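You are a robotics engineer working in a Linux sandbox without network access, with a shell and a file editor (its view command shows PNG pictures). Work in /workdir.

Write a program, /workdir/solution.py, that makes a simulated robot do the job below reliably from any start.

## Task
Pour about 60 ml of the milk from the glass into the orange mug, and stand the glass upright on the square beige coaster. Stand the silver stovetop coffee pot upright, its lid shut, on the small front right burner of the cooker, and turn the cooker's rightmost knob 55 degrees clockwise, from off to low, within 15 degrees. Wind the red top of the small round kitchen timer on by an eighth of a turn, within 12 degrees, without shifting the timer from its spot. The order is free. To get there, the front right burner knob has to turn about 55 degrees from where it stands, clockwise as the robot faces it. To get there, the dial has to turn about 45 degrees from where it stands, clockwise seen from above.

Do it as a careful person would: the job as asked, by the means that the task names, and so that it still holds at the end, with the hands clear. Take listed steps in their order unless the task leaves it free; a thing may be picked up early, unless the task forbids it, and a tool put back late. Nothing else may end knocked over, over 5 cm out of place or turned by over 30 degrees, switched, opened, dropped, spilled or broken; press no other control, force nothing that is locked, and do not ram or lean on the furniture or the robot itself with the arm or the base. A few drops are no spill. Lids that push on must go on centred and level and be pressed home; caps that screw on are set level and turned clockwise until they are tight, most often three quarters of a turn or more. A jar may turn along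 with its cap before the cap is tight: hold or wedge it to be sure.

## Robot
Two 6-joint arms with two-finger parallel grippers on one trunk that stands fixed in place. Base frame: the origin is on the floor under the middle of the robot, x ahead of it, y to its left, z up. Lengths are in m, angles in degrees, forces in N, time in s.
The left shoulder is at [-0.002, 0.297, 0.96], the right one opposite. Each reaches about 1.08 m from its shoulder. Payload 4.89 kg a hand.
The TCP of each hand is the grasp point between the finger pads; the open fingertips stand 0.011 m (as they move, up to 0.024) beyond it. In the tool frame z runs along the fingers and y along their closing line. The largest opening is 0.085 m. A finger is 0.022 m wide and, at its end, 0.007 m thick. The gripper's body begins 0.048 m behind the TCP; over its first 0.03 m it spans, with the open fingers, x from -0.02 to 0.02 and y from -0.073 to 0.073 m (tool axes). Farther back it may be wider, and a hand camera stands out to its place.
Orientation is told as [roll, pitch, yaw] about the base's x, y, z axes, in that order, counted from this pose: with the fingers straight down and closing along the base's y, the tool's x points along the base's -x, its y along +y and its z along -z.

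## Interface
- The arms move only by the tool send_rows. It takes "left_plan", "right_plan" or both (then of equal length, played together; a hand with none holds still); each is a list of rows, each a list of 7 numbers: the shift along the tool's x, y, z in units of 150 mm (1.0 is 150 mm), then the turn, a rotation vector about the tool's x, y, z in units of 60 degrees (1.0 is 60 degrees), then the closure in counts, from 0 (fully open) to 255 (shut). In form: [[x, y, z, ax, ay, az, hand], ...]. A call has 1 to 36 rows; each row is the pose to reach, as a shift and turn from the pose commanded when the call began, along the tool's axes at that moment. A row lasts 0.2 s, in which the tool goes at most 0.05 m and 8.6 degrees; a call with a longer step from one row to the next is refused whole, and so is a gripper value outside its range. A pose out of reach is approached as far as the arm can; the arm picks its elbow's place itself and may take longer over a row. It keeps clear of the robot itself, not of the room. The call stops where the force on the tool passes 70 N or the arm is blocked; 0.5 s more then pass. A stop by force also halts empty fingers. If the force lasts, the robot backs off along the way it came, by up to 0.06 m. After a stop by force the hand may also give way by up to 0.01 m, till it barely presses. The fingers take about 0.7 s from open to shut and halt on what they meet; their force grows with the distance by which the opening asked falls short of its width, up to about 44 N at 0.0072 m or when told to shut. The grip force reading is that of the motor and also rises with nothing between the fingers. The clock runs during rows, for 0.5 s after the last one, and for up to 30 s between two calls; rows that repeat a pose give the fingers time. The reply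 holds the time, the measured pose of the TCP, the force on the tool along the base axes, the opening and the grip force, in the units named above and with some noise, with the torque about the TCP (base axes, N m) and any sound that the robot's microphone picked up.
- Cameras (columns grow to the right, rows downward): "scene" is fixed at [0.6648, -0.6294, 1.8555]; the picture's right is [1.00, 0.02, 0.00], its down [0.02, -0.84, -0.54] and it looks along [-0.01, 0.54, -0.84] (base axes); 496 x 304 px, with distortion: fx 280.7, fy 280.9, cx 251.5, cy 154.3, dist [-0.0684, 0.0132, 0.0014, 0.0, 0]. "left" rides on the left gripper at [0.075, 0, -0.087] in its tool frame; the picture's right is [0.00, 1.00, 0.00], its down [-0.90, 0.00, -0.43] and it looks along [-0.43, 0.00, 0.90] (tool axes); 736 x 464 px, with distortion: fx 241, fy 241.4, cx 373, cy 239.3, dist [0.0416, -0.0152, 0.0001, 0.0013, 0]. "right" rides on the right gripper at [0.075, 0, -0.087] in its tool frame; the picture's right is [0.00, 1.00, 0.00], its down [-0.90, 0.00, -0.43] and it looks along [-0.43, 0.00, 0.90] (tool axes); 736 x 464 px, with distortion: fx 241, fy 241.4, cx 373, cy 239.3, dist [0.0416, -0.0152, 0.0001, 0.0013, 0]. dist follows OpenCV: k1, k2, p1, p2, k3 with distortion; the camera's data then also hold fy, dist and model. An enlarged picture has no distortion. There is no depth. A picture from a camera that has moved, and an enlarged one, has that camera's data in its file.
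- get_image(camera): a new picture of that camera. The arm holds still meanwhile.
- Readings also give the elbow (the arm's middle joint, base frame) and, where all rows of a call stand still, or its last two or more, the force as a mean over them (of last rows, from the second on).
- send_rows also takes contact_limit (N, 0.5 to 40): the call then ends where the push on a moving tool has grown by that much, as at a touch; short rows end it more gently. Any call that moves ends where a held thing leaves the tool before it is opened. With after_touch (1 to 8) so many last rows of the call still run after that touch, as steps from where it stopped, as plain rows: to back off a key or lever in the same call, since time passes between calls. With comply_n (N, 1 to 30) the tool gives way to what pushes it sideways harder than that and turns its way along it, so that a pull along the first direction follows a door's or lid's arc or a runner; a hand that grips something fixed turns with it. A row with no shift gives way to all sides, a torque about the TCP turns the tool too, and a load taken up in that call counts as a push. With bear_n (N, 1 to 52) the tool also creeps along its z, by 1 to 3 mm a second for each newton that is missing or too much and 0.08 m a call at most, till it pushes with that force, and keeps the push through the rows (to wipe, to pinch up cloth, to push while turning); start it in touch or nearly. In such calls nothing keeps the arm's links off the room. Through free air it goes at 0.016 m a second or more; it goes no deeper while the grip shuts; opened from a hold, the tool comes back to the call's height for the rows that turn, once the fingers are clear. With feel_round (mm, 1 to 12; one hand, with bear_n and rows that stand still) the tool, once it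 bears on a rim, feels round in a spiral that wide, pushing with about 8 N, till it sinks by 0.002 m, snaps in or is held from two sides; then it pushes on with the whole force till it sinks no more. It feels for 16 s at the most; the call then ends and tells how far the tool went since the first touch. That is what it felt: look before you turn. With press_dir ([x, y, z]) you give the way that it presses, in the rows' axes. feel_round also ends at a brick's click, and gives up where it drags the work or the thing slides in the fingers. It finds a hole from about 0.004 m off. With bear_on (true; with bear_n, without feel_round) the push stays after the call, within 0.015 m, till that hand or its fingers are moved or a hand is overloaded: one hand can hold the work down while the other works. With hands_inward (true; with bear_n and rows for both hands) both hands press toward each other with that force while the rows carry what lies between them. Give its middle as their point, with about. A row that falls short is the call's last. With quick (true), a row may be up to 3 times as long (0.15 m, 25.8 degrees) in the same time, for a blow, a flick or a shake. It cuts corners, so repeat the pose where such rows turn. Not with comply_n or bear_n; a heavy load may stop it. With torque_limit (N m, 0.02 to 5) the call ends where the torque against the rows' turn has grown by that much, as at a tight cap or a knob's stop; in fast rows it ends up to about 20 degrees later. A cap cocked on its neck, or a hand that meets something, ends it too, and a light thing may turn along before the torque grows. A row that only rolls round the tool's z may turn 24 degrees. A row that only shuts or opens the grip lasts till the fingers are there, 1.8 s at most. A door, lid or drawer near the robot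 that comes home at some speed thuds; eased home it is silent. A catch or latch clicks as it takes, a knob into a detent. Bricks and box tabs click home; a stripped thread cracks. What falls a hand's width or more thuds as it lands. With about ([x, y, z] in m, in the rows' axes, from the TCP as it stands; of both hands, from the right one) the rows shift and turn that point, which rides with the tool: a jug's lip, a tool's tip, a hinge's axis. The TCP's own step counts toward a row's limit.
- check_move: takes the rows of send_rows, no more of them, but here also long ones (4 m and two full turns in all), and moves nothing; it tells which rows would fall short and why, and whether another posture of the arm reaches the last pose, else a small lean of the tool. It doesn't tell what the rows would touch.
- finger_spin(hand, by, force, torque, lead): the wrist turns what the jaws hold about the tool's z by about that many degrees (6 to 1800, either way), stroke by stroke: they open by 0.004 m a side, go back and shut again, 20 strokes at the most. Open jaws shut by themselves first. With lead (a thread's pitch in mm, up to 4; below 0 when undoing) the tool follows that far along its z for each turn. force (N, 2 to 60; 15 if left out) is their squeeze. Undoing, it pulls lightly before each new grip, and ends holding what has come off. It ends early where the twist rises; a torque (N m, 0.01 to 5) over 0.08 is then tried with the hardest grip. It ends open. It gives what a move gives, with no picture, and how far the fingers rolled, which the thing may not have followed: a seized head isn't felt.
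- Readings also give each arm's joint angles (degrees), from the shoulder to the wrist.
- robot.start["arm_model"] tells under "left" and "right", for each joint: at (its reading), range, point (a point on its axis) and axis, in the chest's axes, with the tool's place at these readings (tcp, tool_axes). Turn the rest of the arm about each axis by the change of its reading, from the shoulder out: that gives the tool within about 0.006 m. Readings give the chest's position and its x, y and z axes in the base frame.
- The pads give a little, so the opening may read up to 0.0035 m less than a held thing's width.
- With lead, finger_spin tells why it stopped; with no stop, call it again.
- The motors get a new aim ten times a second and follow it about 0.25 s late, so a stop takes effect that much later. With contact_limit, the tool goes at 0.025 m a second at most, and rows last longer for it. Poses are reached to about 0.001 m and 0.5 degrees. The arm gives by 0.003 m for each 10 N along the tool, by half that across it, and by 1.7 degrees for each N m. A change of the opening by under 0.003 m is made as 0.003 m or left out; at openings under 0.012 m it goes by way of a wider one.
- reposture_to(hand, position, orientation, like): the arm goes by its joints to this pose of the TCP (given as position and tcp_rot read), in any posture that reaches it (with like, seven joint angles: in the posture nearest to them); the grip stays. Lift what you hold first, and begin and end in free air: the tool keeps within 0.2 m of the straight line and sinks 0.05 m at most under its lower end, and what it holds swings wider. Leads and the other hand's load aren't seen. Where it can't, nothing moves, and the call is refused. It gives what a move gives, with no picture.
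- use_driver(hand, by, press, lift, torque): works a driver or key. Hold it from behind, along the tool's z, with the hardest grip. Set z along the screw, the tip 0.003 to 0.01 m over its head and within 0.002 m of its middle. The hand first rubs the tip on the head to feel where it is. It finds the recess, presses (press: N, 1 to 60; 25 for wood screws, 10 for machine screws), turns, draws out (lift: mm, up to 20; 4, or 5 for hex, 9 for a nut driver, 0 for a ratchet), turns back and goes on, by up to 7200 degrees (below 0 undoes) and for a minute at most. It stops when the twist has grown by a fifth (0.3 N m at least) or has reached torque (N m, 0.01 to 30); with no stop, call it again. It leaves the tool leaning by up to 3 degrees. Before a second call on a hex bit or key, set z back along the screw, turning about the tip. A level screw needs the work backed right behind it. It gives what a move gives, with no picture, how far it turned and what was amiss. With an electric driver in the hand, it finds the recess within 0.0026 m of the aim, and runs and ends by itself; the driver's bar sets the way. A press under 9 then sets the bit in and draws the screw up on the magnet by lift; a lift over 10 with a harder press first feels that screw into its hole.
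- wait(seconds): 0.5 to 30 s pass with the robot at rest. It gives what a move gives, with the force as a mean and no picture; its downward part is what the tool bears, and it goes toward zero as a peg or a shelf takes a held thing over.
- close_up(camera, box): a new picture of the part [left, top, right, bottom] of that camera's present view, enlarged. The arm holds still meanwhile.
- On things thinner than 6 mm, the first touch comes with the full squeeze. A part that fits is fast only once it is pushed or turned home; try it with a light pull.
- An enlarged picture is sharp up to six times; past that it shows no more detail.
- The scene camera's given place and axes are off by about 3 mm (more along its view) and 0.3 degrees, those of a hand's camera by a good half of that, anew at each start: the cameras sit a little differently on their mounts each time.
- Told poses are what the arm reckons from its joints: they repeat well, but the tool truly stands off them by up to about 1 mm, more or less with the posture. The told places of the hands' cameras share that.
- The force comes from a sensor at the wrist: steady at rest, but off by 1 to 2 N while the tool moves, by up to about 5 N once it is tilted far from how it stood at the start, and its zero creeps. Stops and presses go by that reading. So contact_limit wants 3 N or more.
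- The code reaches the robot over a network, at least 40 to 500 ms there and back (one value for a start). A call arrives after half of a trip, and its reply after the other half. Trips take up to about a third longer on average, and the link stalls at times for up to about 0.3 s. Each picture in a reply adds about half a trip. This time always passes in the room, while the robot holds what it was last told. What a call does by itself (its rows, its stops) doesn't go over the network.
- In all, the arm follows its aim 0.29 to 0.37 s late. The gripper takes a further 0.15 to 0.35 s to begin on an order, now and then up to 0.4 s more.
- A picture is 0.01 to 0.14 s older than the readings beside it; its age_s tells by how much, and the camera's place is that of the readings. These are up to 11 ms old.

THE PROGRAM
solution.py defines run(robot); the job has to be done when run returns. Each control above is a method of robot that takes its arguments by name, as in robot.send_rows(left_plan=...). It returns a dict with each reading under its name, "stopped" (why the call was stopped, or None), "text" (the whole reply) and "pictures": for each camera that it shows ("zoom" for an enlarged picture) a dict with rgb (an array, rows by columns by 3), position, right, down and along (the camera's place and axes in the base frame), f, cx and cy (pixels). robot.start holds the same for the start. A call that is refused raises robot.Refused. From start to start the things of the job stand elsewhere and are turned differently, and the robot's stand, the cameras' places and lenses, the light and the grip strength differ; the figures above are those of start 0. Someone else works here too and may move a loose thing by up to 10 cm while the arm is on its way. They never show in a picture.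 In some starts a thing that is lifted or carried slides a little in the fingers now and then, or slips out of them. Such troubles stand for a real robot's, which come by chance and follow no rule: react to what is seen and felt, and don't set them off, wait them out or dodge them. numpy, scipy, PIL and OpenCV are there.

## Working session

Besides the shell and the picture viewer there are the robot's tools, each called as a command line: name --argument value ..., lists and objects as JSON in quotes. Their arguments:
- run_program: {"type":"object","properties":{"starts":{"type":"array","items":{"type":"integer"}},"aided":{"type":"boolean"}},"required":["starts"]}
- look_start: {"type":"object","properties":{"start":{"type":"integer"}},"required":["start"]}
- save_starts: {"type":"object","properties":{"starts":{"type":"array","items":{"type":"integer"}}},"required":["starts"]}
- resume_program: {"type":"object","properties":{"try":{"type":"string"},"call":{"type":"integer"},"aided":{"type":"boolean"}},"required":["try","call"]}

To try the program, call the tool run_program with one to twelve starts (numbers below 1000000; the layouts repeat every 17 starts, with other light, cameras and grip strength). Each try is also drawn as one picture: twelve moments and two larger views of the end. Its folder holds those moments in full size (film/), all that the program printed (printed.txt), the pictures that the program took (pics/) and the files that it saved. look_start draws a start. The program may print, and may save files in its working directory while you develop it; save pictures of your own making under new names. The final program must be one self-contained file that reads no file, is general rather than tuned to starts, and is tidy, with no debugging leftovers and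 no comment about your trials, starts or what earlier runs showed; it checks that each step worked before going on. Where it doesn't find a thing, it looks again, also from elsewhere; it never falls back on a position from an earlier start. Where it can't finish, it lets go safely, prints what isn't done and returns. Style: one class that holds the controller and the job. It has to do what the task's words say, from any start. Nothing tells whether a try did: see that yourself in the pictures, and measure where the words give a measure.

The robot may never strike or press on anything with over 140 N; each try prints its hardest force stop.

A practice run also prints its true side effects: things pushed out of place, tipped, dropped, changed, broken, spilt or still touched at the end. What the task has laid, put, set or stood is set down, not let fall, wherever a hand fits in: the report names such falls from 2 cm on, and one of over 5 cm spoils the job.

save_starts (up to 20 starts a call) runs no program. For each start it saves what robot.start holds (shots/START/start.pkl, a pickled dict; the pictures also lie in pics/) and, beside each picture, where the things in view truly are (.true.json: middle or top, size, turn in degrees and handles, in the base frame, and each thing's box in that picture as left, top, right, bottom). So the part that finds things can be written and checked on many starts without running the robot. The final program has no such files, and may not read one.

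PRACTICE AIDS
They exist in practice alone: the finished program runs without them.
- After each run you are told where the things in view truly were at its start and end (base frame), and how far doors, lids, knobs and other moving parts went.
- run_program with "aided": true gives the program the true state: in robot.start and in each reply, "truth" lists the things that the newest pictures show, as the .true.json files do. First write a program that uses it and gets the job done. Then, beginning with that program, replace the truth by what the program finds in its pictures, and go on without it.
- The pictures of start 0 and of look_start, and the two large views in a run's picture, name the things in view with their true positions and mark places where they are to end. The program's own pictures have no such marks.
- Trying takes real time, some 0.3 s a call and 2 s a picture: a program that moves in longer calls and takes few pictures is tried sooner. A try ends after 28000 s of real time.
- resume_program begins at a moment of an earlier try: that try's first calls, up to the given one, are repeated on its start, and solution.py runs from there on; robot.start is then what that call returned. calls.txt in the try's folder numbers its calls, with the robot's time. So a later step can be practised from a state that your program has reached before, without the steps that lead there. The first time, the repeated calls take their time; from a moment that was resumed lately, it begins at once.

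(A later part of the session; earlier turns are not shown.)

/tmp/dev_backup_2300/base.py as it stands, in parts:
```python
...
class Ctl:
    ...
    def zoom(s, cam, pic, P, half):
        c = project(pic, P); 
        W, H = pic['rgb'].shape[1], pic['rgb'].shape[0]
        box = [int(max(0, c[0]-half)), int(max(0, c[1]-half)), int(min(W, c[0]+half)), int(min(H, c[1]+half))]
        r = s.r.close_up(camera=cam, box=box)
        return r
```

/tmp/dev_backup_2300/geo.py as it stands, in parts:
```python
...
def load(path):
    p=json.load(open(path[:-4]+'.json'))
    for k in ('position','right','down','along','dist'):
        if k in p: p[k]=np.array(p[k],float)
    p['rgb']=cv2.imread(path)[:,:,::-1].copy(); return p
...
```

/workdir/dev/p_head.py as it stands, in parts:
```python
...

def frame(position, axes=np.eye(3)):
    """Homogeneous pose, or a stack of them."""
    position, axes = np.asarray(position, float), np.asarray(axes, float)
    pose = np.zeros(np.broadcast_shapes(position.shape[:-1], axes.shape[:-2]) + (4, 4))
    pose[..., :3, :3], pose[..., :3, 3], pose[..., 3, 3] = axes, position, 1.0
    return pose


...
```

```bash
cd /workdir; ls runs/018_start84/pics | tail -12; cat > /tmp/mugs.py <<'EOF'
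import glob, json, re, numpy as np, cv2
mugs={68:(.956,-.074,-154),69:(.803,.053,146),70:(.716,-.225,-119),71:(.792,-.163,-17),72:(.649,-.204,-111),73:(.852,-.066,-114),74:(.951,-.041,33),75:(.842,.014,163),76:(.871,-.048,-173),
77:(.869,0,123),78:(.727,.042,120),79:(.936,-.18,173),80:(.903,-.144,26),81:(.977,-.105,-72),82:(.825,-.038,155),83:(.79,.012,-68),84:(.902,-.068,37)}
tiles=[]
for s,(x,y,a) in mugs.items():
    d=glob.glob(f'runs/01[78]_start{s}')[0]
    fs=sorted(glob.glob(d+'/pics/*.json'), key=lambda f:int(re.search(r'/(\d+)_',f.split('pics')[1]).group(1)))
    best=None
    for f in fs[-14:]:
        j=json.load(open(f)); j=j.get('camera',j) if isinstance(j.get('camera'),dict) else j
        try: p=np.array(j['position']); R=np.array([j['right'],j['down'],j['along']])
        except Exception as e: continue
        m=np.array([x,y,0.97]); l=R@(m-p)
        if l[2]<=0: continue
        u,v=j['cx']+j['f']*l[0]/l[2], j['cy']+j['f']*l[1]/l[2]
        im=cv2.imread(f[:-5]+'.png')
        r=int(j['f']*0.075/l[2])
        if im is None or not(r<u<im.shape[1]-r and r<v<im.shape[0]-r): continue
        steep=(p-m)[2]/np.linalg.norm(p-m)
        if best is None or steep>best[0]: best=(steep,im[int(v)-r:int(v)+r,int(u)-r:int(u)+r])
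    t=cv2.resize(best[1],(200,200),interpolation=cv2.INTER_CUBIC) if best else np.zeros((200,200,3),np.uint8)
    cv2.putText(t,f'{s}',(4,18),0,0.6,(0,255,0),2); tiles.append(t)
tiles+= [np.zeros((200,200,3),np.uint8)]*(-len(tiles)%6)
cv2.imwrite('/tmp/mugs.png',np.vstack([np.hstack(tiles[i:i+6]) for i in range(0,len(tiles),6)]))
EOF
python3 /tmp/mugs.py
```

```text
187_zoom.json
187_zoom.png
189_zoom.json
189_zoom.png
200_zoom.json
200_zoom.png
202_zoom.json
202_zoom.png
203_zoom.json
203_zoom.png
204_zoom.json
204_zoom.png
```

View /tmp/mugs.png

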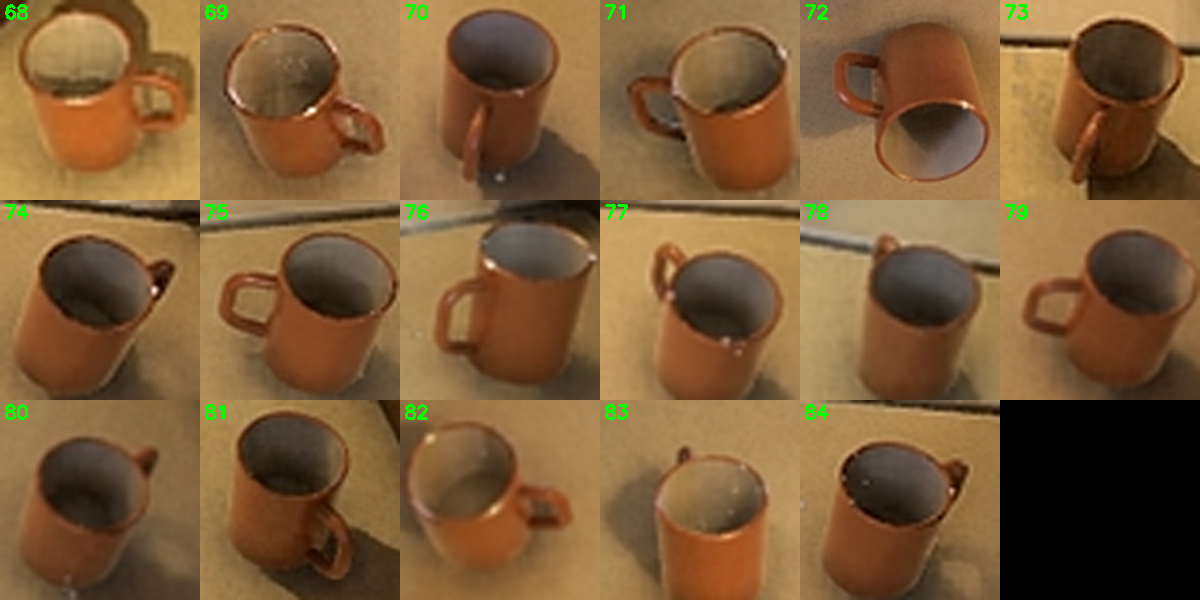

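run_program --starts '[1013,20457,31888,47201,115309,263774,390126,508893,641250,777781,850444,993517]'

```text
start 1013: the program ran to its end; ended at 187 s after 148 calls; force stops 0; side effects: none; picture: runs/019_start1013/film.png
truly, at the start (base frame, m): milk glass middle [0.722, -0.254, 0.96], turned -16.0 degrees; mug middle [0.727, 0.042, 0.958], turned 120.0 degrees; coaster middle [0.568, -0.451, 0.913], turned -141.0 degrees; stovetop coffee pot middle [0.49, 0.061, 0.985], turned -125.0 degrees; front right burner top [0.545, 0.33, 0.928], turned -90.0 degrees; front right burner knob middle [0.905, 0.21, 1.05], turned to 0.0 degrees (shut 0.0, open 165.0); dial middle [0.453, -0.107, 0.958], turned to 0.0 degrees (shut 0.0, open 355.0); kitchen timer middle [0.453, -0.107, 0.927], turned 11.0 degrees; stovetop coffee pot lid middle [0.5, 0.078, 1.065], turned to -0.0 degrees (shut 0.0, open 105.0)
truly, at the end (base frame, m): milk glass middle [0.565, -0.447, 0.967], turned -46.0 degrees; mug middle [0.727, 0.042, 0.958], turned 120.0 degrees; coaster middle [0.568, -0.451, 0.913], turned -141.0 degrees; stovetop coffee pot middle [0.553, 0.314, 1.003], turned -67.0 degrees; front right burner top [0.545, 0.33, 0.928], turned -90.0 degrees; front right burner knob middle [0.905, 0.21, 1.05], turned to 55.9 degrees (shut 0.0, open 165.0); dial middle [0.453, -0.107, 0.958], turned to 45.7 degrees (shut 0.0, open 355.0); kitchen timer middle [0.453, -0.107, 0.927], turned 11.0 degrees; stovetop coffee pot lid middle [0.544, 0.331, 1.083], turned to -0.0 degrees (shut 0.0, open 105.0)
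truly, parts that move: front right burner knob turns from 0 (shut) to 165 (open) degrees: 0 at the start, 0 to 55.9 on the way, 55.9 at the end; dial turns from 0 (shut) to 355 (open) degrees: 0 at the start, 0 to 46.7 on the way, 45.7 at the end; stovetop coffee pot lid turns from 0 (shut) to 105 (open) degrees: -0 at the start, -0 to -0 on the way, -0 at the end; back right burner knob turns from 0 (shut) to 165 (open) degrees: 0 at the start, 0 to 0 on the way, 0 at the end; oven knob turns from 0 (shut) to 240 (open) degrees: 0 at the start, 0 to 0 on the way, 0 at the end; pan cabinet drawer slides from 0 (shut) to 404 (open) mm: 0 at the start, 0 to 0 on the way, 0 at the end
The milk in the glass has gone down by 57 ml.
The knob stands at 56 degrees, and the timer is wound by 46 degrees.
The job is done.

start 20457: the program ran to its end; ended at 247 s after 183 calls; force stops 0; side effects: none; picture: runs/019_start20457/film.png
truly, at the start (base frame, m): milk glass middle [0.903, -0.41, 0.96], turned -80.0 degrees; mug middle [0.951, -0.041, 0.958], turned 33.0 degrees; coaster middle [0.663, -0.445, 0.913], turned 139.0 degrees; stovetop coffee pot middle [0.643, -0.007, 0.985], turned -50.0 degrees; front right burner top [0.645, 0.28, 0.928], turned -90.0 degrees; front right burner knob middle [1.005, 0.16, 1.05], turned to 0.0 degrees (shut 0.0, open 165.0); dial middle [0.6, -0.172, 0.958], turned to 0.0 degrees (shut 0.0, open 355.0); kitchen timer middle [0.6, -0.172, 0.927], turned -1.0 degrees; stovetop coffee pot lid middle [0.63, 0.007, 1.065], turned to -0.0 degrees (shut 0.0, open 105.0)
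truly, at the end (base frame, m): milk glass middle [0.664, -0.446, 0.967], turned -75.0 degrees; mug middle [0.951, -0.041, 0.958], turned 33.0 degrees; coaster middle [0.663, -0.445, 0.913], turned 139.0 degrees; stovetop coffee pot middle [0.661, 0.271, 1.003], turned -30.0 degrees; front right burner top [0.645, 0.28, 0.928], turned -90.0 degrees; front right burner knob middle [1.005, 0.16, 1.05], turned to 56.0 degrees (shut 0.0, open 165.0); dial middle [0.6, -0.172, 0.958], turned to 45.8 degrees (shut 0.0, open 355.0); kitchen timer middle [0.6, -0.172, 0.927], turned -1.0 degrees; stovetop coffee pot lid middle [0.644, 0.279, 1.083], turned to -0.0 degrees (shut 0.0, open 105.0)
truly, parts that move: front right burner knob turns from 0 (shut) to 165 (open) degrees: 0 at the start, 0 to 56 on the way, 56 at the end; dial turns from 0 (shut) to 355 (open) degrees: 0 at the start, 0 to 47 on the way, 45.8 at the end; stovetop coffee pot lid turns from 0 (shut) to 105 (open) degrees: -0 at the start, -0 to -0 on the way, -0 at the end; pan cabinet drawer slides from 0 (shut) to 404 (open) mm: 0 at the start, 0 to 0 on the way, 0 at the end; back right burner knob turns from 0 (shut) to 165 (open) degrees: 0 at the start, 0 to 0 on the way, 0 at the end; oven knob turns from 0 (shut) to 240 (open) degrees: 0 at the start, 0 to 0 on the way, 0 at the end; pepper shaker flap turns from 0 (shut) to 130 (open) degrees: -0 at the start, -0 to -0 on the way, -0 at the end; dill shaker flap turns from 0 (shut) to 130 (open) degrees: -0 at the start, -0 to -0 on the way, -0 at the end
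The milk in the glass has gone down by 58 ml.
The knob stands at 56 degrees, and the timer is wound by 46 degrees.
The job is done.

start 31888: the program ran to its end; ended at 188 s after 152 calls; force stops 0; side effects: none; picture: runs/019_start31888/film.png
truly, at the start (base frame, m): milk glass middle [0.937, -0.307, 0.96], turned -93.0 degrees; mug middle [0.977, -0.104, 0.958], turned -72.0 degrees; coaster middle [0.823, -0.326, 0.913], turned -37.0 degrees; stovetop coffee pot middle [0.816, -0.02, 0.985], turned -70.0 degrees; front right burner top [0.645, 0.28, 0.928], turned -90.0 degrees; front right burner knob middle [1.005, 0.16, 1.05], turned to 0.0 degrees (shut 0.0, open 165.0); dial middle [0.607, -0.059, 0.958], turned to 0.0 degrees (shut 0.0, open 355.0); kitchen timer middle [0.607, -0.059, 0.927], turned 2.0 degrees; carrot end middle [0.565, -0.749, 0.925], turned 180.0 degrees; scrap dish middle [0.58, -0.75, 0.931], turned -180.0 degrees; celery end middle [0.589, -0.737, 0.924], turned -180.0 degrees; lemon rind middle [0.586, -0.761, 0.924], turned -178.0 degrees
truly, at the end (base frame, m): milk glass middle [0.827, -0.326, 0.967], turned -52.0 degrees; mug middle [0.977, -0.104, 0.958], turned -72.0 degrees; coaster middle [0.823, -0.326, 0.913], turned -37.0 degrees; stovetop coffee pot middle [0.657, 0.269, 1.003], turned -49.0 degrees; front right burner top [0.645, 0.28, 0.928], turned -90.0 degrees; front right burner knob middle [1.005, 0.16, 1.05], turned to 55.6 degrees (shut 0.0, open 165.0); dial middle [0.609, -0.057, 0.958], turned to 46.4 degrees (shut 0.0, open 355.0); kitchen timer middle [0.609, -0.057, 0.927], turned 2.0 degrees; stovetop coffee pot lid middle [0.644, 0.282, 1.083], turned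 to -0.0 degrees (shut 0.0, open 105.0)
truly, parts that move: front right burner knob turns from 0 (shut) to 165 (open) degrees: 0 at the start, 0 to 55.6 on the way, 55.6 at the end; dial turns from 0 (shut) to 355 (open) degrees: 0 at the start, 0 to 47.5 on the way, 46.4 at the end; stovetop coffee pot lid turns from 0 (shut) to 105 (open) degrees: -0 at the start, -0 to -0 on the way, -0 at the end; back right burner knob turns from 0 (shut) to 165 (open) degrees: 0 at the start, 0 to 0 on the way, 0 at the end; pan cabinet drawer slides from 0 (shut) to 404 (open) mm: 0 at the start, 0 to 0 on the way, 0 at the end; oven knob turns from 0 (shut) to 240 (open) degrees: 0 at the start, 0 to 0 on the way, 0 at the end; cloves shaker flap turns from 0 (shut) to 130 (open) degrees: -0 at the start, -0 to -0 on the way, -0 at the end; nutmeg shaker flap turns from 0 (shut) to 130 (open) degrees: -0 at the start, -0 to -0 on the way, -0 at the end
The milk in the glass has gone down by 60 ml.
The knob stands at 54 degrees, and the timer is wound by 48 degrees.
The job is done.

start 47201: the program ran to its end; ended at 229 s after 172 calls; force stops 0; side effects: none; picture: runs/019_start47201/film.png
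truly, at the start (base frame, m): milk glass middle [0.689, -0.135, 0.96], turned 137.0 degrees; mug middle [0.869, 0.0, 0.958], turned 123.0 degrees; coaster middle [0.617, -0.39, 0.913], turned -17.0 degrees; stovetop coffee pot middle [0.695, 0.083, 0.985], turned 149.0 degrees; front right burner top [0.645, 0.33, 0.928], turned -90.0 degrees; front right burner knob middle [1.005, 0.21, 1.05], turned to 0.0 degrees (shut 0.0, open 165.0); dial middle [0.573, -0.145, 0.958], turned to 0.0 degrees (shut 0.0, open 355.0); kitchen timer middle [0.573, -0.145, 0.927], turned -173.0 degrees; stovetop coffee pot lid middle [0.712, 0.074, 1.065], turned to -0.0 degrees (shut 0.0, open 105.0)
truly, at the end (base frame, m): milk glass middle [0.615, -0.392, 0.967], turned 103.0 degrees; mug middle [0.869, 0.0, 0.958], turned 123.0 degrees; coaster middle [0.617, -0.39, 0.913], turned -17.0 degrees; stovetop coffee pot middle [0.659, 0.343, 1.003], turned 29.0 degrees; front right burner top [0.645, 0.33, 0.928], turned -90.0 degrees; front right burner knob middle [1.005, 0.21, 1.05], turned to 55.7 degrees (shut 0.0, open 165.0); dial middle [0.573, -0.145, 0.958], turned to 45.3 degrees (shut 0.0, open 355.0); kitchen timer middle [0.573, -0.145, 0.927], turned -174.0 degrees; stovetop coffee pot lid middle [0.643, 0.332, 1.083], turned to -0.0 degrees (shut 0.0, open 105.0)
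truly, parts that move: front right burner knob turns from 0 (shut) to 165 (open) degrees: 0 at the start, 0 to 55.7 on the way, 55.7 at the end; dial turns from 0 (shut) to 355 (open) degrees: 0 at the start, 0 to 46.7 on the way, 45.3 at the end; stovetop coffee pot lid turns from 0 (shut) to 105 (open) degrees: -0 at the start, -0 to -0 on the way, -0 at the end; back right burner knob turns from 0 (shut) to 165 (open) degrees: 0 at the start, 0 to 0 on the way, 0 at the end; pan cabinet drawer slides from 0 (shut) to 404 (open) mm: 0 at the start, 0 to 0 on the way, 0 at the end; oven knob turns from 0 (shut) to 240 (open) degrees: 0 at the start, 0 to 0 on the way, 0 at the end
The milk in the glass has gone down by 61 ml.
The knob stands at 55 degrees, and the timer is wound by 47 degrees.
The job is done.

start 115309: the program ran to its end; ended at 188 s after 143 calls; force stops 0; side effects: none; picture: runs/019_start115309/film.png
truly, at the start (base frame, m): milk glass middle [0.928, -0.212, 0.96], turned 147.0 degrees; mug middle [0.79, 0.012, 0.958], turned -68.0 degrees; coaster middle [0.635, -0.288, 0.913], turned 68.0 degrees; stovetop coffee pot middle [0.628, 0.059, 0.985], turned 90.0 degrees; front right burner top [0.595, 0.33, 0.928], turned -90.0 degrees; front right burner knob middle [0.955, 0.21, 1.05], turned to 0.0 degrees (shut 0.0, open 165.0); dial middle [0.533, -0.063, 0.958], turned to 0.0 degrees (shut 0.0, open 355.0); kitchen timer middle [0.533, -0.063, 0.927], turned 88.0 degrees; stovetop coffee pot lid middle [0.63, 0.04, 1.065], turned to -0.0 degrees (shut 0.0, open 105.0)
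truly, at the end (base frame, m): milk glass middle [0.635, -0.288, 0.967], turned 147.0 degrees; mug middle [0.79, 0.012, 0.958], turned -68.0 degrees; coaster middle [0.635, -0.288, 0.913], turned 68.0 degrees; stovetop coffee pot middle [0.603, 0.35, 1.003], turned 71.0 degrees; front right burner top [0.595, 0.33, 0.928], turned -90.0 degrees; front right burner knob middle [0.955, 0.21, 1.05], turned to 49.6 degrees (shut 0.0, open 165.0); dial middle [0.533, -0.063, 0.958], turned to 45.6 degrees (shut 0.0, open 355.0); kitchen timer middle [0.533, -0.063, 0.927], turned 88.0 degrees; stovetop coffee pot lid middle [0.599, 0.331, 1.083], turned to -0.0 degrees (shut 0.0, open 105.0)
truly, parts that move: front right burner knob turns from 0 (shut) to 165 (open) degrees: 0 at the start, 0 to 55.2 on the way, 49.6 at the end; dial turns from 0 (shut) to 355 (open) degrees: 0 at the start, 0 to 46.5 on the way, 45.6 at the end; stovetop coffee pot lid turns from 0 (shut) to 105 (open) degrees: -0 at the start, -0 to -0 on the way, -0 at the end; back right burner knob turns from 0 (shut) to 165 (open) degrees: 0 at the start, 0 to 0 on the way, 0 at the end; pan cabinet drawer slides from 0 (shut) to 404 (open) mm: 0 at the start, 0 to 0 on the way, 0 at the end; oven knob turns from 0 (shut) to 240 (open) degrees: 0 at the start, 0 to 0 on the way, 0 at the end; cloves shaker flap turns from 0 (shut) to 130 (open) degrees: -0 at the start, -0 to -0 on the way, -0 at the end; nutmeg shaker flap turns from 0 (shut) to 130 (open) degrees: -0 at the start, -0 to -0 on the way, -0 at the end
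The milk in the glass has gone down by 60 ml.
The knob stands at 49 degrees, and the timer is wound by 47 degrees.
The job is done.

start 263774: the program ran to its end; ended at 185 s after 140 calls; force stops 0; side effects: none; picture: runs/019_start263774/film.png
truly, at the start (base frame, m): milk glass middle [0.869, -0.367, 0.96], turned 94.0 degrees; mug middle [0.716, -0.225, 0.958], turned -119.0 degrees; coaster middle [0.515, -0.363, 0.913], turned 155.0 degrees; stovetop coffee pot middle [0.589, 0.018, 0.985], turned 12.0 degrees; front right burner top [0.595, 0.28, 0.928], turned -90.0 degrees; front right burner knob middle [0.955, 0.16, 1.05], turned to 0.0 degrees (shut 0.0, open 165.0); dial middle [0.535, -0.135, 0.958], turned to 0.0 degrees (shut 0.0, open 355.0); kitchen timer middle [0.535, -0.135, 0.927], turned -35.0 degrees; stovetop coffee pot lid middle [0.57, 0.012, 1.065], turned to -0.0 degrees (shut 0.0, open 105.0); carrot end middle [0.514, -0.749, 0.925], turned 180.0 degrees; scrap dish middle [0.53, -0.75, 0.931], turned -180.0 degrees; celery end middle [0.539, -0.737, 0.924], turned -180.0 degrees; lemon rind middle [0.536, -0.762, 0.924], turned -178.0 degrees
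truly, at the end (base frame, m): milk glass middle [0.518, -0.364, 0.967], turned 75.0 degrees; mug middle [0.716, -0.225, 0.958], turned -119.0 degrees; coaster middle [0.515, -0.363, 0.913], turned 155.0 degrees; stovetop coffee pot middle [0.614, 0.291, 1.003], turned 25.0 degrees; front right burner top [0.595, 0.28, 0.928], turned -90.0 degrees; front right burner knob middle [0.955, 0.16, 1.05], turned to 56.0 degrees (shut 0.0, open 165.0); dial middle [0.535, -0.135, 0.958], turned to 46.1 degrees (shut 0.0, open 355.0); kitchen timer middle [0.535, -0.135, 0.927], turned -35.0 degrees; stovetop coffee pot lid middle [0.597, 0.282, 1.083], turned to -0.0 degrees (shut 0.0, open 105.0)
truly, parts that move: front right burner knob turns from 0 (shut) to 165 (open) degrees: 0 at the start, 0 to 56 on the way, 56 at the end; dial turns from 0 (shut) to 355 (open) degrees: 0 at the start, 0 to 47.1 on the way, 46.1 at the end; stovetop coffee pot lid turns from 0 (shut) to 105 (open) degrees: -0 at the start, -0 to -0 on the way, -0 at the end; pan cabinet drawer slides from 0 (shut) to 404 (open) mm: 0 at the start, 0 to 0 on the way, 0 at the end; back right burner knob turns from 0 (shut) to 165 (open) degrees: 0 at the start, 0 to 0 on the way, 0 at the end; oven knob turns from 0 (shut) to 240 (open) degrees: 0 at the start, 0 to 0 on the way, 0 at the end; pepper shaker flap turns from 0 (shut) to 130 (open) degrees: -0 at the start, -0 to -0 on the way, -0 at the end
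The milk in the glass has gone down by 62 ml.
The knob stands at 56 degrees, and the timer is wound by 47 degrees.
The job is done.

start 390126: the program ran to its end; ended at 183 s after 164 calls; force stops 0; side effects: none; picture: runs/019_start390126/film.png
truly, at the start (base frame, m): milk glass middle [0.722, -0.254, 0.96], turned -16.0 degrees; mug middle [0.727, 0.042, 0.958], turned 120.0 degrees; coaster middle [0.568, -0.451, 0.913], turned -141.0 degrees; stovetop coffee pot middle [0.49, 0.061, 0.985], turned -125.0 degrees; front right burner top [0.545, 0.33, 0.928], turned -90.0 degrees; front right burner knob middle [0.905, 0.21, 1.05], turned to 0.0 degrees (shut 0.0, open 165.0); dial middle [0.453, -0.107, 0.958], turned to 0.0 degrees (shut 0.0, open 355.0); kitchen timer middle [0.453, -0.107, 0.927], turned 11.0 degrees; stovetop coffee pot lid middle [0.5, 0.078, 1.065], turned to -0.0 degrees (shut 0.0, open 105.0)
truly, at the end (base frame, m): milk glass middle [0.566, -0.452, 0.967], turned -40.0 degrees; mug middle [0.727, 0.042, 0.958], turned 120.0 degrees; coaster middle [0.568, -0.451, 0.913], turned -141.0 degrees; stovetop coffee pot middle [0.552, 0.307, 1.003], turned -69.0 degrees; front right burner top [0.545, 0.33, 0.928], turned -90.0 degrees; front right burner knob middle [0.905, 0.21, 1.05], turned to 55.7 degrees (shut 0.0, open 165.0); dial middle [0.454, -0.106, 0.958], turned to 45.6 degrees (shut 0.0, open 355.0); kitchen timer middle [0.454, -0.106, 0.927], turned 12.0 degrees; stovetop coffee pot lid middle [0.543, 0.325, 1.083], turned to -0.0 degrees (shut 0.0, open 105.0)
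truly, parts that move: front right burner knob turns from 0 (shut) to 165 (open) degrees: 0 at the start, 0 to 55.7 on the way, 55.7 at the end; dial turns from 0 (shut) to 355 (open) degrees: 0 at the start, 0 to 46.7 on the way, 45.6 at the end; stovetop coffee pot lid turns from 0 (shut) to 105 (open) degrees: -0 at the start, -0 to -0 on the way, -0 at the end; back right burner knob turns from 0 (shut) to 165 (open) degrees: 0 at the start, 0 to 0 on the way, 0 at the end; oven knob turns from 0 (shut) to 240 (open) degrees: 0 at the start, 0 to 0 on the way, 0 at the end; pan cabinet drawer slides from 0 (shut) to 404 (open) mm: 0 at the start, 0 to 0 on the way, 0 at the end
The milk in the glass has gone down by 59 ml.
The knob stands at 55 degrees, and the timer is wound by 45 degrees.
The job is done.

start 508893: the program ran to its end; ended at 219 s after 149 calls; force stops 0; side effects: none; picture: runs/019_start508893/film.png
truly, at the start (base frame, m): milk glass middle [0.928, -0.212, 0.96], turned 147.0 degrees; mug middle [0.79, 0.012, 0.958], turned -68.0 degrees; coaster middle [0.635, -0.288, 0.913], turned 68.0 degrees; stovetop coffee pot middle [0.628, 0.059, 0.985], turned 90.0 degrees; front right burner top [0.595, 0.33, 0.928], turned -90.0 degrees; front right burner knob middle [0.955, 0.21, 1.05], turned to 0.0 degrees (shut 0.0, open 165.0); dial middle [0.533, -0.063, 0.958], turned to 0.0 degrees (shut 0.0, open 355.0); kitchen timer middle [0.533, -0.063, 0.927], turned 88.0 degrees; stovetop coffee pot lid middle [0.63, 0.04, 1.065], turned to -0.0 degrees (shut 0.0, open 105.0)
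truly, at the end (base frame, m): milk glass middle [0.636, -0.286, 0.967], turned 146.0 degrees; mug middle [0.79, 0.012, 0.958], turned -68.0 degrees; coaster middle [0.635, -0.288, 0.913], turned 68.0 degrees; stovetop coffee pot middle [0.598, 0.354, 1.003], turned 90.0 degrees; front right burner top [0.595, 0.33, 0.928], turned -90.0 degrees; front right burner knob middle [0.955, 0.21, 1.05], turned to 56.0 degrees (shut 0.0, open 165.0); dial middle [0.534, -0.062, 0.958], turned to 45.6 degrees (shut 0.0, open 355.0); kitchen timer middle [0.534, -0.062, 0.927], turned 88.0 degrees; stovetop coffee pot lid middle [0.6, 0.335, 1.083], turned to -0.0 degrees (shut 0.0, open 105.0)
truly, parts that move: front right burner knob turns from 0 (shut) to 165 (open) degrees: 0 at the start, 0 to 56 on the way, 56 at the end; dial turns from 0 (shut) to 355 (open) degrees: 0 at the start, 0 to 46.7 on the way, 45.6 at the end; stovetop coffee pot lid turns from 0 (shut) to 105 (open) degrees: -0 at the start, -0 to -0 on the way, -0 at the end; back right burner knob turns from 0 (shut) to 165 (open) degrees: 0 at the start, 0 to 0 on the way, 0 at the end; pan cabinet drawer slides from 0 (shut) to 404 (open) mm: 0 at the start, 0 to 0 on the way, 0 at the end; oven knob turns from 0 (shut) to 240 (open) degrees: 0 at the start, 0 to 0 on the way, 0 at the end; cloves shaker flap turns from 0 (shut) to 130 (open) degrees: -0 at the start, -0 to -0 on the way, -0 at the end; nutmeg shaker flap turns from 0 (shut) to 130 (open) degrees: -0 at the start, -0 to -0 on the way, -0 at the end
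The milk in the glass has gone down by 57 ml.
The knob stands at 55 degrees, and the timer is wound by 46 degrees.
The job is done.

start 641250: the program ran to its end; ended at 261 s after 163 calls; force stops 0; side effects: none; picture: runs/019_start641250/film.png
truly, at the start (base frame, m): milk glass middle [0.722, -0.254, 0.96], turned -16.0 degrees; mug middle [0.727, 0.042, 0.958], turned 120.0 degrees; coaster middle [0.568, -0.451, 0.913], turned -141.0 degrees; stovetop coffee pot middle [0.49, 0.061, 0.985], turned -125.0 degrees; front right burner top [0.545, 0.33, 0.928], turned -90.0 degrees; front right burner knob middle [0.905, 0.21, 1.05], turned to 0.0 degrees (shut 0.0, open 165.0); dial middle [0.453, -0.107, 0.958], turned to 0.0 degrees (shut 0.0, open 355.0); kitchen timer middle [0.453, -0.107, 0.927], turned 11.0 degrees; stovetop coffee pot lid middle [0.5, 0.078, 1.065], turned to -0.0 degrees (shut 0.0, open 105.0)
truly, at the end (base frame, m): milk glass middle [0.568, -0.45, 0.967], turned -40.0 degrees; mug middle [0.727, 0.042, 0.958], turned 120.0 degrees; coaster middle [0.568, -0.451, 0.913], turned -141.0 degrees; stovetop coffee pot middle [0.552, 0.314, 1.003], turned -60.0 degrees; front right burner top [0.545, 0.33, 0.928], turned -90.0 degrees; front right burner knob middle [0.905, 0.21, 1.05], turned to 55.9 degrees (shut 0.0, open 165.0); dial middle [0.453, -0.107, 0.958], turned to 45.3 degrees (shut 0.0, open 355.0); kitchen timer middle [0.453, -0.107, 0.927], turned 11.0 degrees; stovetop coffee pot lid middle [0.541, 0.33, 1.083], turned to -0.0 degrees (shut 0.0, open 105.0)
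truly, parts that move: front right burner knob turns from 0 (shut) to 165 (open) degrees: 0 at the start, 0 to 55.9 on the way, 55.9 at the end; dial turns from 0 (shut) to 355 (open) degrees: 0 at the start, 0 to 46.6 on the way, 45.3 at the end; stovetop coffee pot lid turns from 0 (shut) to 105 (open) degrees: -0 at the start, -0 to -0 on the way, -0 at the end; back right burner knob turns from 0 (shut) to 165 (open) degrees: 0 at the start, 0 to 0 on the way, 0 at the end; oven knob turns from 0 (shut) to 240 (open) degrees: 0 at the start, 0 to 0 on the way, 0 at the end; pan cabinet drawer slides from 0 (shut) to 404 (open) mm: 0 at the start, 0 to 0 on the way, 0 at the end
The milk in the glass has gone down by 58 ml.
The knob stands at 55 degrees, and the timer is wound by 45 degrees.
The job is done.

start 777781: the program ran to its end; ended at 234 s after 151 calls; force stops 0; side effects: none; picture: runs/019_start777781/film.png
truly, at the start (base frame, m): milk glass middle [0.807, -0.203, 0.96], turned -103.0 degrees; mug middle [0.825, -0.038, 0.958], turned 155.0 degrees; coaster middle [0.496, -0.386, 0.913], turned 3.0 degrees; stovetop coffee pot middle [0.661, 0.033, 0.985], turned 5.0 degrees; front right burner top [0.595, 0.28, 0.928], turned -90.0 degrees; front right burner knob middle [0.955, 0.16, 1.05], turned to 0.0 degrees (shut 0.0, open 165.0); dial middle [0.533, -0.137, 0.958], turned to 0.0 degrees (shut 0.0, open 355.0); kitchen timer middle [0.533, -0.137, 0.927], turned 119.0 degrees; stovetop coffee pot lid middle [0.642, 0.03, 1.065], turned to -0.0 degrees (shut 0.0, open 105.0)
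truly, at the end (base frame, m): milk glass middle [0.496, -0.385, 0.967], turned -139.0 degrees; mug middle [0.825, -0.038, 0.958], turned 155.0 degrees; coaster middle [0.496, -0.386, 0.913], turned 3.0 degrees; stovetop coffee pot middle [0.613, 0.283, 1.003], turned 6.0 degrees; front right burner top [0.595, 0.28, 0.928], turned -90.0 degrees; front right burner knob middle [0.955, 0.16, 1.05], turned to 56.3 degrees (shut 0.0, open 165.0); dial middle [0.533, -0.138, 0.958], turned to 44.4 degrees (shut 0.0, open 355.0); kitchen timer middle [0.533, -0.138, 0.927], turned 118.0 degrees; stovetop coffee pot lid middle [0.594, 0.279, 1.083], turned to -0.0 degrees (shut 0.0, open 105.0)
truly, parts that move: front right burner knob turns from 0 (shut) to 165 (open) degrees: 0 at the start, 0 to 56.3 on the way, 56.3 at the end; dial turns from 0 (shut) to 355 (open) degrees: 0 at the start, 0 to 46.6 on the way, 44.4 at the end; stovetop coffee pot lid turns from 0 (shut) to 105 (open) degrees: -0 at the start, -0 to -0 on the way, -0 at the end; pan cabinet drawer slides from 0 (shut) to 404 (open) mm: 0 at the start, 0 to 0 on the way, 0 at the end; back right burner knob turns from 0 (shut) to 165 (open) degrees: 0 at the start, 0 to 0 on the way, 0 at the end; oven knob turns from 0 (shut) to 240 (open) degrees: 0 at the start, 0 to 0 on the way, 0 at the end
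The milk in the glass has gone down by 61 ml.
The knob stands at 55 degrees, and the timer is wound by 44 degrees.
The job is done.

start 850444: the program ran to its end; ended at 170 s after 144 calls; force stops 0; side effects: none; picture: runs/019_start850444/film.png
truly, at the start (base frame, m): milk glass middle [0.869, -0.367, 0.96], turned 94.0 degrees; mug middle [0.716, -0.225, 0.958], turned -119.0 degrees; coaster middle [0.515, -0.363, 0.913], turned 155.0 degrees; stovetop coffee pot middle [0.589, 0.018, 0.985], turned 12.0 degrees; front right burner top [0.595, 0.28, 0.928], turned -90.0 degrees; front right burner knob middle [0.955, 0.16, 1.05], turned to 0.0 degrees (shut 0.0, open 165.0); dial middle [0.535, -0.135, 0.958], turned to 0.0 degrees (shut 0.0, open 355.0); kitchen timer middle [0.535, -0.135, 0.927], turned -35.0 degrees; stovetop coffee pot lid middle [0.57, 0.013, 1.065], turned to -0.0 degrees (shut 0.0, open 105.0)
truly, at the end (base frame, m): milk glass middle [0.515, -0.362, 0.967], turned 74.0 degrees; mug middle [0.716, -0.225, 0.958], turned -119.0 degrees; coaster middle [0.515, -0.363, 0.913], turned 155.0 degrees; stovetop coffee pot middle [0.611, 0.289, 1.003], turned 16.0 degrees; front right burner top [0.595, 0.28, 0.928], turned -90.0 degrees; front right burner knob middle [0.955, 0.16, 1.05], turned to 49.6 degrees (shut 0.0, open 165.0); dial middle [0.536, -0.135, 0.958], turned to 45.9 degrees (shut 0.0, open 355.0); kitchen timer middle [0.536, -0.135, 0.927], turned -35.0 degrees; stovetop coffee pot lid middle [0.593, 0.283, 1.083], turned to -0.0 degrees (shut 0.0, open 105.0)
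truly, parts that move: front right burner knob turns from 0 (shut) to 165 (open) degrees: 0 at the start, 0 to 55.2 on the way, 49.6 at the end; dial turns from 0 (shut) to 355 (open) degrees: 0 at the start, 0 to 46.8 on the way, 45.9 at the end; stovetop coffee pot lid turns from 0 (shut) to 105 (open) degrees: -0 at the start, -0 to -0 on the way, -0 at the end; pan cabinet drawer slides from 0 (shut) to 404 (open) mm: 0 at the start, 0 to 0 on the way, 0 at the end; back right burner knob turns from 0 (shut) to 165 (open) degrees: 0 at the start, 0 to 0 on the way, 0 at the end; oven knob turns from 0 (shut) to 240 (open) degrees: 0 at the start, 0 to 0 on the way, 0 at the end; pepper shaker flap turns from 0 (shut) to 130 (open) degrees: -0 at the start, -0 to -0 on the way, -0 at the end
The milk in the glass has gone down by 63 ml.
The knob stands at 49 degrees, and the timer is wound by 47 degrees.
The job is done.

start 993517: the program ran to its end; ended at 208 s after 213 calls; force stops 0; side effects: none; picture: runs/019_start993517/film.png
truly, at the start (base frame, m): milk glass middle [0.624, -0.113, 0.96], turned 28.0 degrees; mug middle [0.792, -0.163, 0.958], turned -17.0 degrees; coaster middle [0.448, -0.411, 0.913], turned 17.0 degrees; stovetop coffee pot middle [0.568, 0.049, 0.985], turned -149.0 degrees; front right burner top [0.545, 0.33, 0.928], turned -90.0 degrees; front right burner knob middle [0.905, 0.21, 1.05], turned to 0.0 degrees (shut 0.0, open 165.0); dial middle [0.471, -0.215, 0.958], turned to 0.0 degrees (shut 0.0, open 355.0); kitchen timer middle [0.471, -0.215, 0.927], turned -29.0 degrees; stovetop coffee pot lid middle [0.583, 0.061, 1.065], turned to -0.0 degrees (shut 0.0, open 105.0)
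truly, at the end (base frame, m): milk glass middle [0.448, -0.407, 0.967], turned 8.0 degrees; mug middle [0.792, -0.163, 0.958], turned -17.0 degrees; coaster middle [0.448, -0.411, 0.913], turned 17.0 degrees; stovetop coffee pot middle [0.558, 0.321, 1.003], turned -34.0 degrees; front right burner top [0.545, 0.33, 0.928], turned -90.0 degrees; front right burner knob middle [0.905, 0.21, 1.05], turned to 49.6 degrees (shut 0.0, open 165.0); dial middle [0.472, -0.215, 0.958], turned to 45.9 degrees (shut 0.0, open 355.0); kitchen timer middle [0.472, -0.215, 0.927], turned -30.0 degrees; stovetop coffee pot lid middle [0.541, 0.33, 1.083], turned to -0.0 degrees (shut 0.0, open 105.0)
truly, parts that move: front right burner knob turns from 0 (shut) to 165 (open) degrees: 0 at the start, 0 to 55.3 on the way, 49.6 at the end; dial turns from 0 (shut) to 355 (open) degrees: 0 at the start, 0 to 47.1 on the way, 45.9 at the end; stovetop coffee pot lid turns from 0 (shut) to 105 (open) degrees: -0 at the start, -0 to -0 on the way, -0 at the end; pan cabinet drawer slides from 0 (shut) to 404 (open) mm: 0 at the start, 0 to 0 on the way, 0 at the end; back right burner knob turns from 0 (shut) to 165 (open) degrees: 0 at the start, 0 to 0 on the way, 0 at the end; oven knob turns from 0 (shut) to 240 (open) degrees: 0 at the start, 0 to 0 on the way, 0 at the end; cloves shaker flap turns from 0 (shut) to 130 (open) degrees: -0 at the start, -0 to -0 on the way, -0 at the end
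The milk in the glass has gone down by 58 ml.
The knob stands at 49 degrees, and the timer is wound by 47 degrees.
The job is done.
```

```bash
cd /workdir; md5sum solution.py runs/017_start68/solution.py runs/018_start84/solution.py runs/019_start993517/solution.py; grep -n -i "truth\|open(\|debug\|TODO\|trial\|start [0-9]" solution.py; grep -c "^class " solution.py; grep -l Trouble runs/01[789]_*/printed.txt; cat runs/01[789]_*/printed.txt | grep -o "down by [0-9]*" | sort | uniq -c
python3 - <<'EOF'
import glob,re,itertools
for d in sorted(glob.glob('/workdir/runs/01[789]_*'), key=lambda d:int(d.split('start')[1])%17):
    c=[l.split()[3] for l in open(d+'/calls.txt') if len(l.split())>3]
    runs=[len(list(g)) for k,g in itertools.groupby(c) if k=='send_rows']
    print(int(d.split('start')[1])%17, d.split('start')[1], sum(runs), ''.join(str(min(r,9)) for r in runs))
EOF
```

```text
f332323feec7298f2e9c61a3fccf39dc  solution.py
f332323feec7298f2e9c61a3fccf39dc  runs/017_start68/solution.py
f332323feec7298f2e9c61a3fccf39dc  runs/018_start84/solution.py
f332323feec7298f2e9c61a3fccf39dc  runs/019_start993517/solution.py
1
runs/017_start70/printed.txt
      1 down by 54
      1 down by 56
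      2 down by 57
      7 down by 58
      2 down by 59
      7 down by 60
      2 down by 61
      4 down by 62
      1 down by 63
      2 down by 64
0 68 53 211513111221221131161112181
1 69 55 2115131112212211311611122181
2 850444 50 2115131112212211311611181
2 263774 50 2115131112212211311611181
2 70 57 2115112212211311151311611181
3 993517 59 2117115131112212211311611181
3 71 59 2117115131112212211311611181
4 72 50 2115131112212211311611181
5 73 57 2115131112212211311611122291
6 20457 65 21151311122113111221221131161112181
6 74 65 21151311122113111221221131161112181
7 75 55 2115131112212211311611122181
8 76 51 21151311122122113116111181
9 77 60 21171151311122122113116111181
9 47201 60 21171151311122122113116111181
10 641250 54 2115171112212211311611181
10 78 53 211513111221221131161112181
10 390126 53 211513111221221131161112181
10 1013 50 2115131112212211311611181
11 79 53 211513111221221131161112181
12 80 55 2115131112212211311611122181
13 31888 53 211513111221221131161112181
13 81 64 2115131112213111221221131161112181
14 777781 57 2115131112212211311611122291
14 82 57 2115131112212211311611122291
15 83 59 2115171112212211311611122181
15 115309 55 2115131112212211311611122181
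15 508893 55 2115131112212211311611122181
16 84 60 21171151311122122113116111181
```

```bash
cd /workdir; python3 - <<'EOF'
import glob,re,itertools,json,cv2,numpy as np
rows=[]
for s in (83,641250,508893):
    d=glob.glob(f'/workdir/runs/01[789]_start{s}')[0]
    L=[l.split() for l in open(d+'/calls.txt')]
    groups=[(k,list(g)) for k,g in itertools.groupby(L,key=lambda l:l[3]=='send_rows') if k]
    hover=groups[4][1][0]; print(s,'hover call',hover[:2],'then',[(l[0],l[1]) for l in groups[5][1]])
    fs=sorted(glob.glob(d+'/pics/*zoom.json'), key=lambda f:int(re.search(r'pics/(\d+)_',f).group(1)))
    zooms=[l for l in L if l[3]=='close_up']
    assert len(fs)==len(zooms),(len(fs),len(zooms))
    k=next(i for i,l in enumerate(zooms) if int(l[0])>int(hover[0]))
    ims=[cv2.imread(f[:-5]+'.png') for f in fs[k:k+3]]
    rows.append(np.hstack([cv2.putText(cv2.resize(i,(480,300)),str(s),(4,20),0,0.7,(0,255,0),2) for i in ims]))
cv2.imwrite('/tmp/m.png',np.vstack(rows))
EOF
```

```text
83 hover call ['42', '45.8'] then [('46', '49.9'), ('47', '51.1'), ('48', '52.4'), ('49', '54.1'), ('50', '55.9'), ('51', '57.0'), ('52', '59.5')]
641250 hover call ['45', '62.0'] then [('49', '67.9'), ('50', '69.4'), ('51', '70.8'), ('52', '72.6'), ('53', '74.3'), ('54', '75.7'), ('55', '78.4')]
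508893 hover call ['43', '41.3'] then [('47', '45.9'), ('48', '47.3'), ('49', '49.7')]
```

View /tmp/m.png

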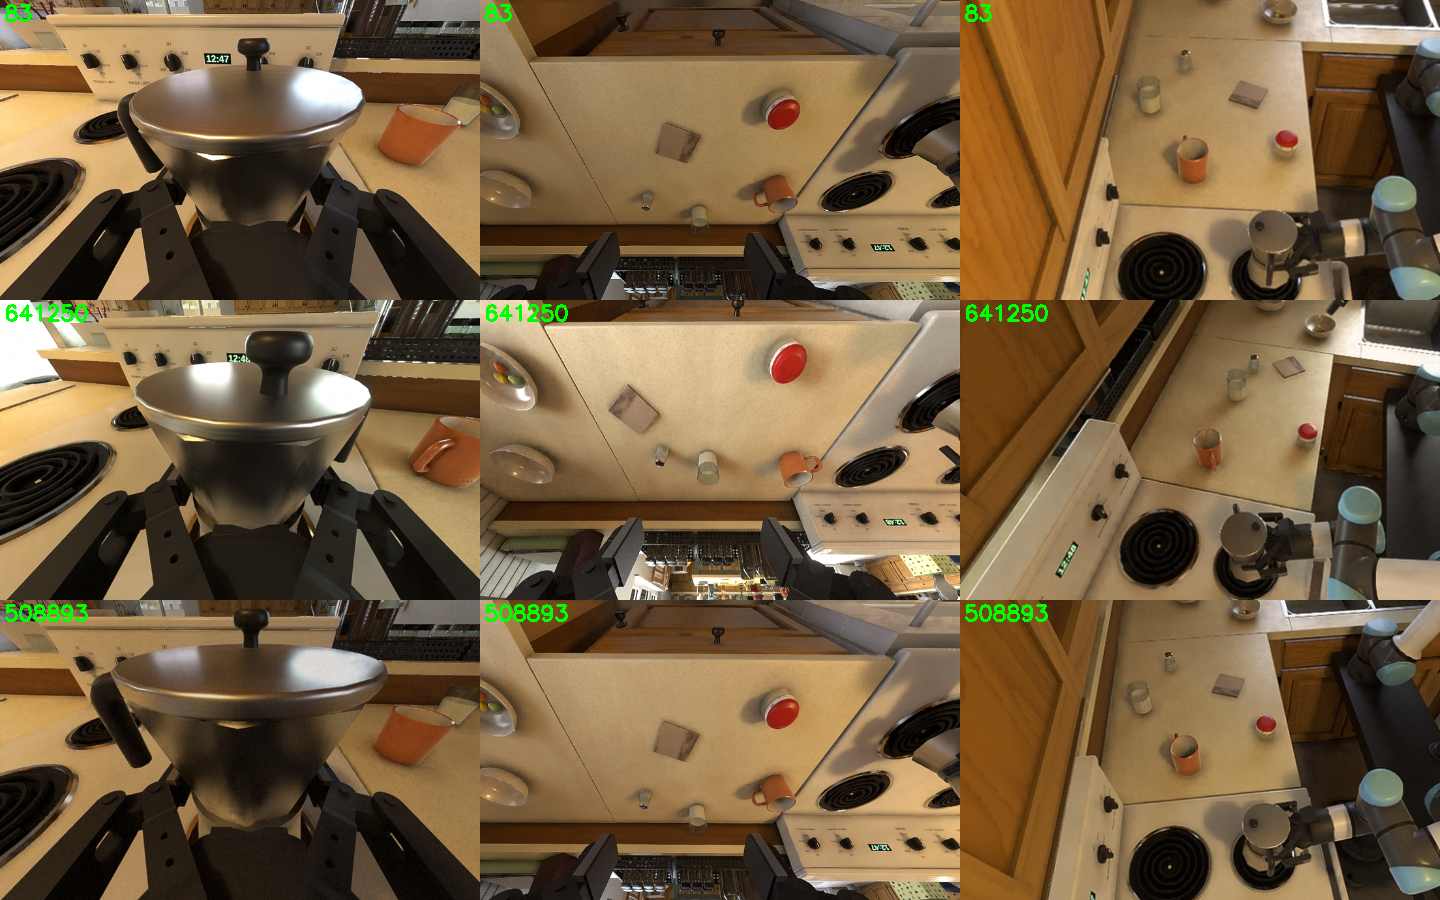

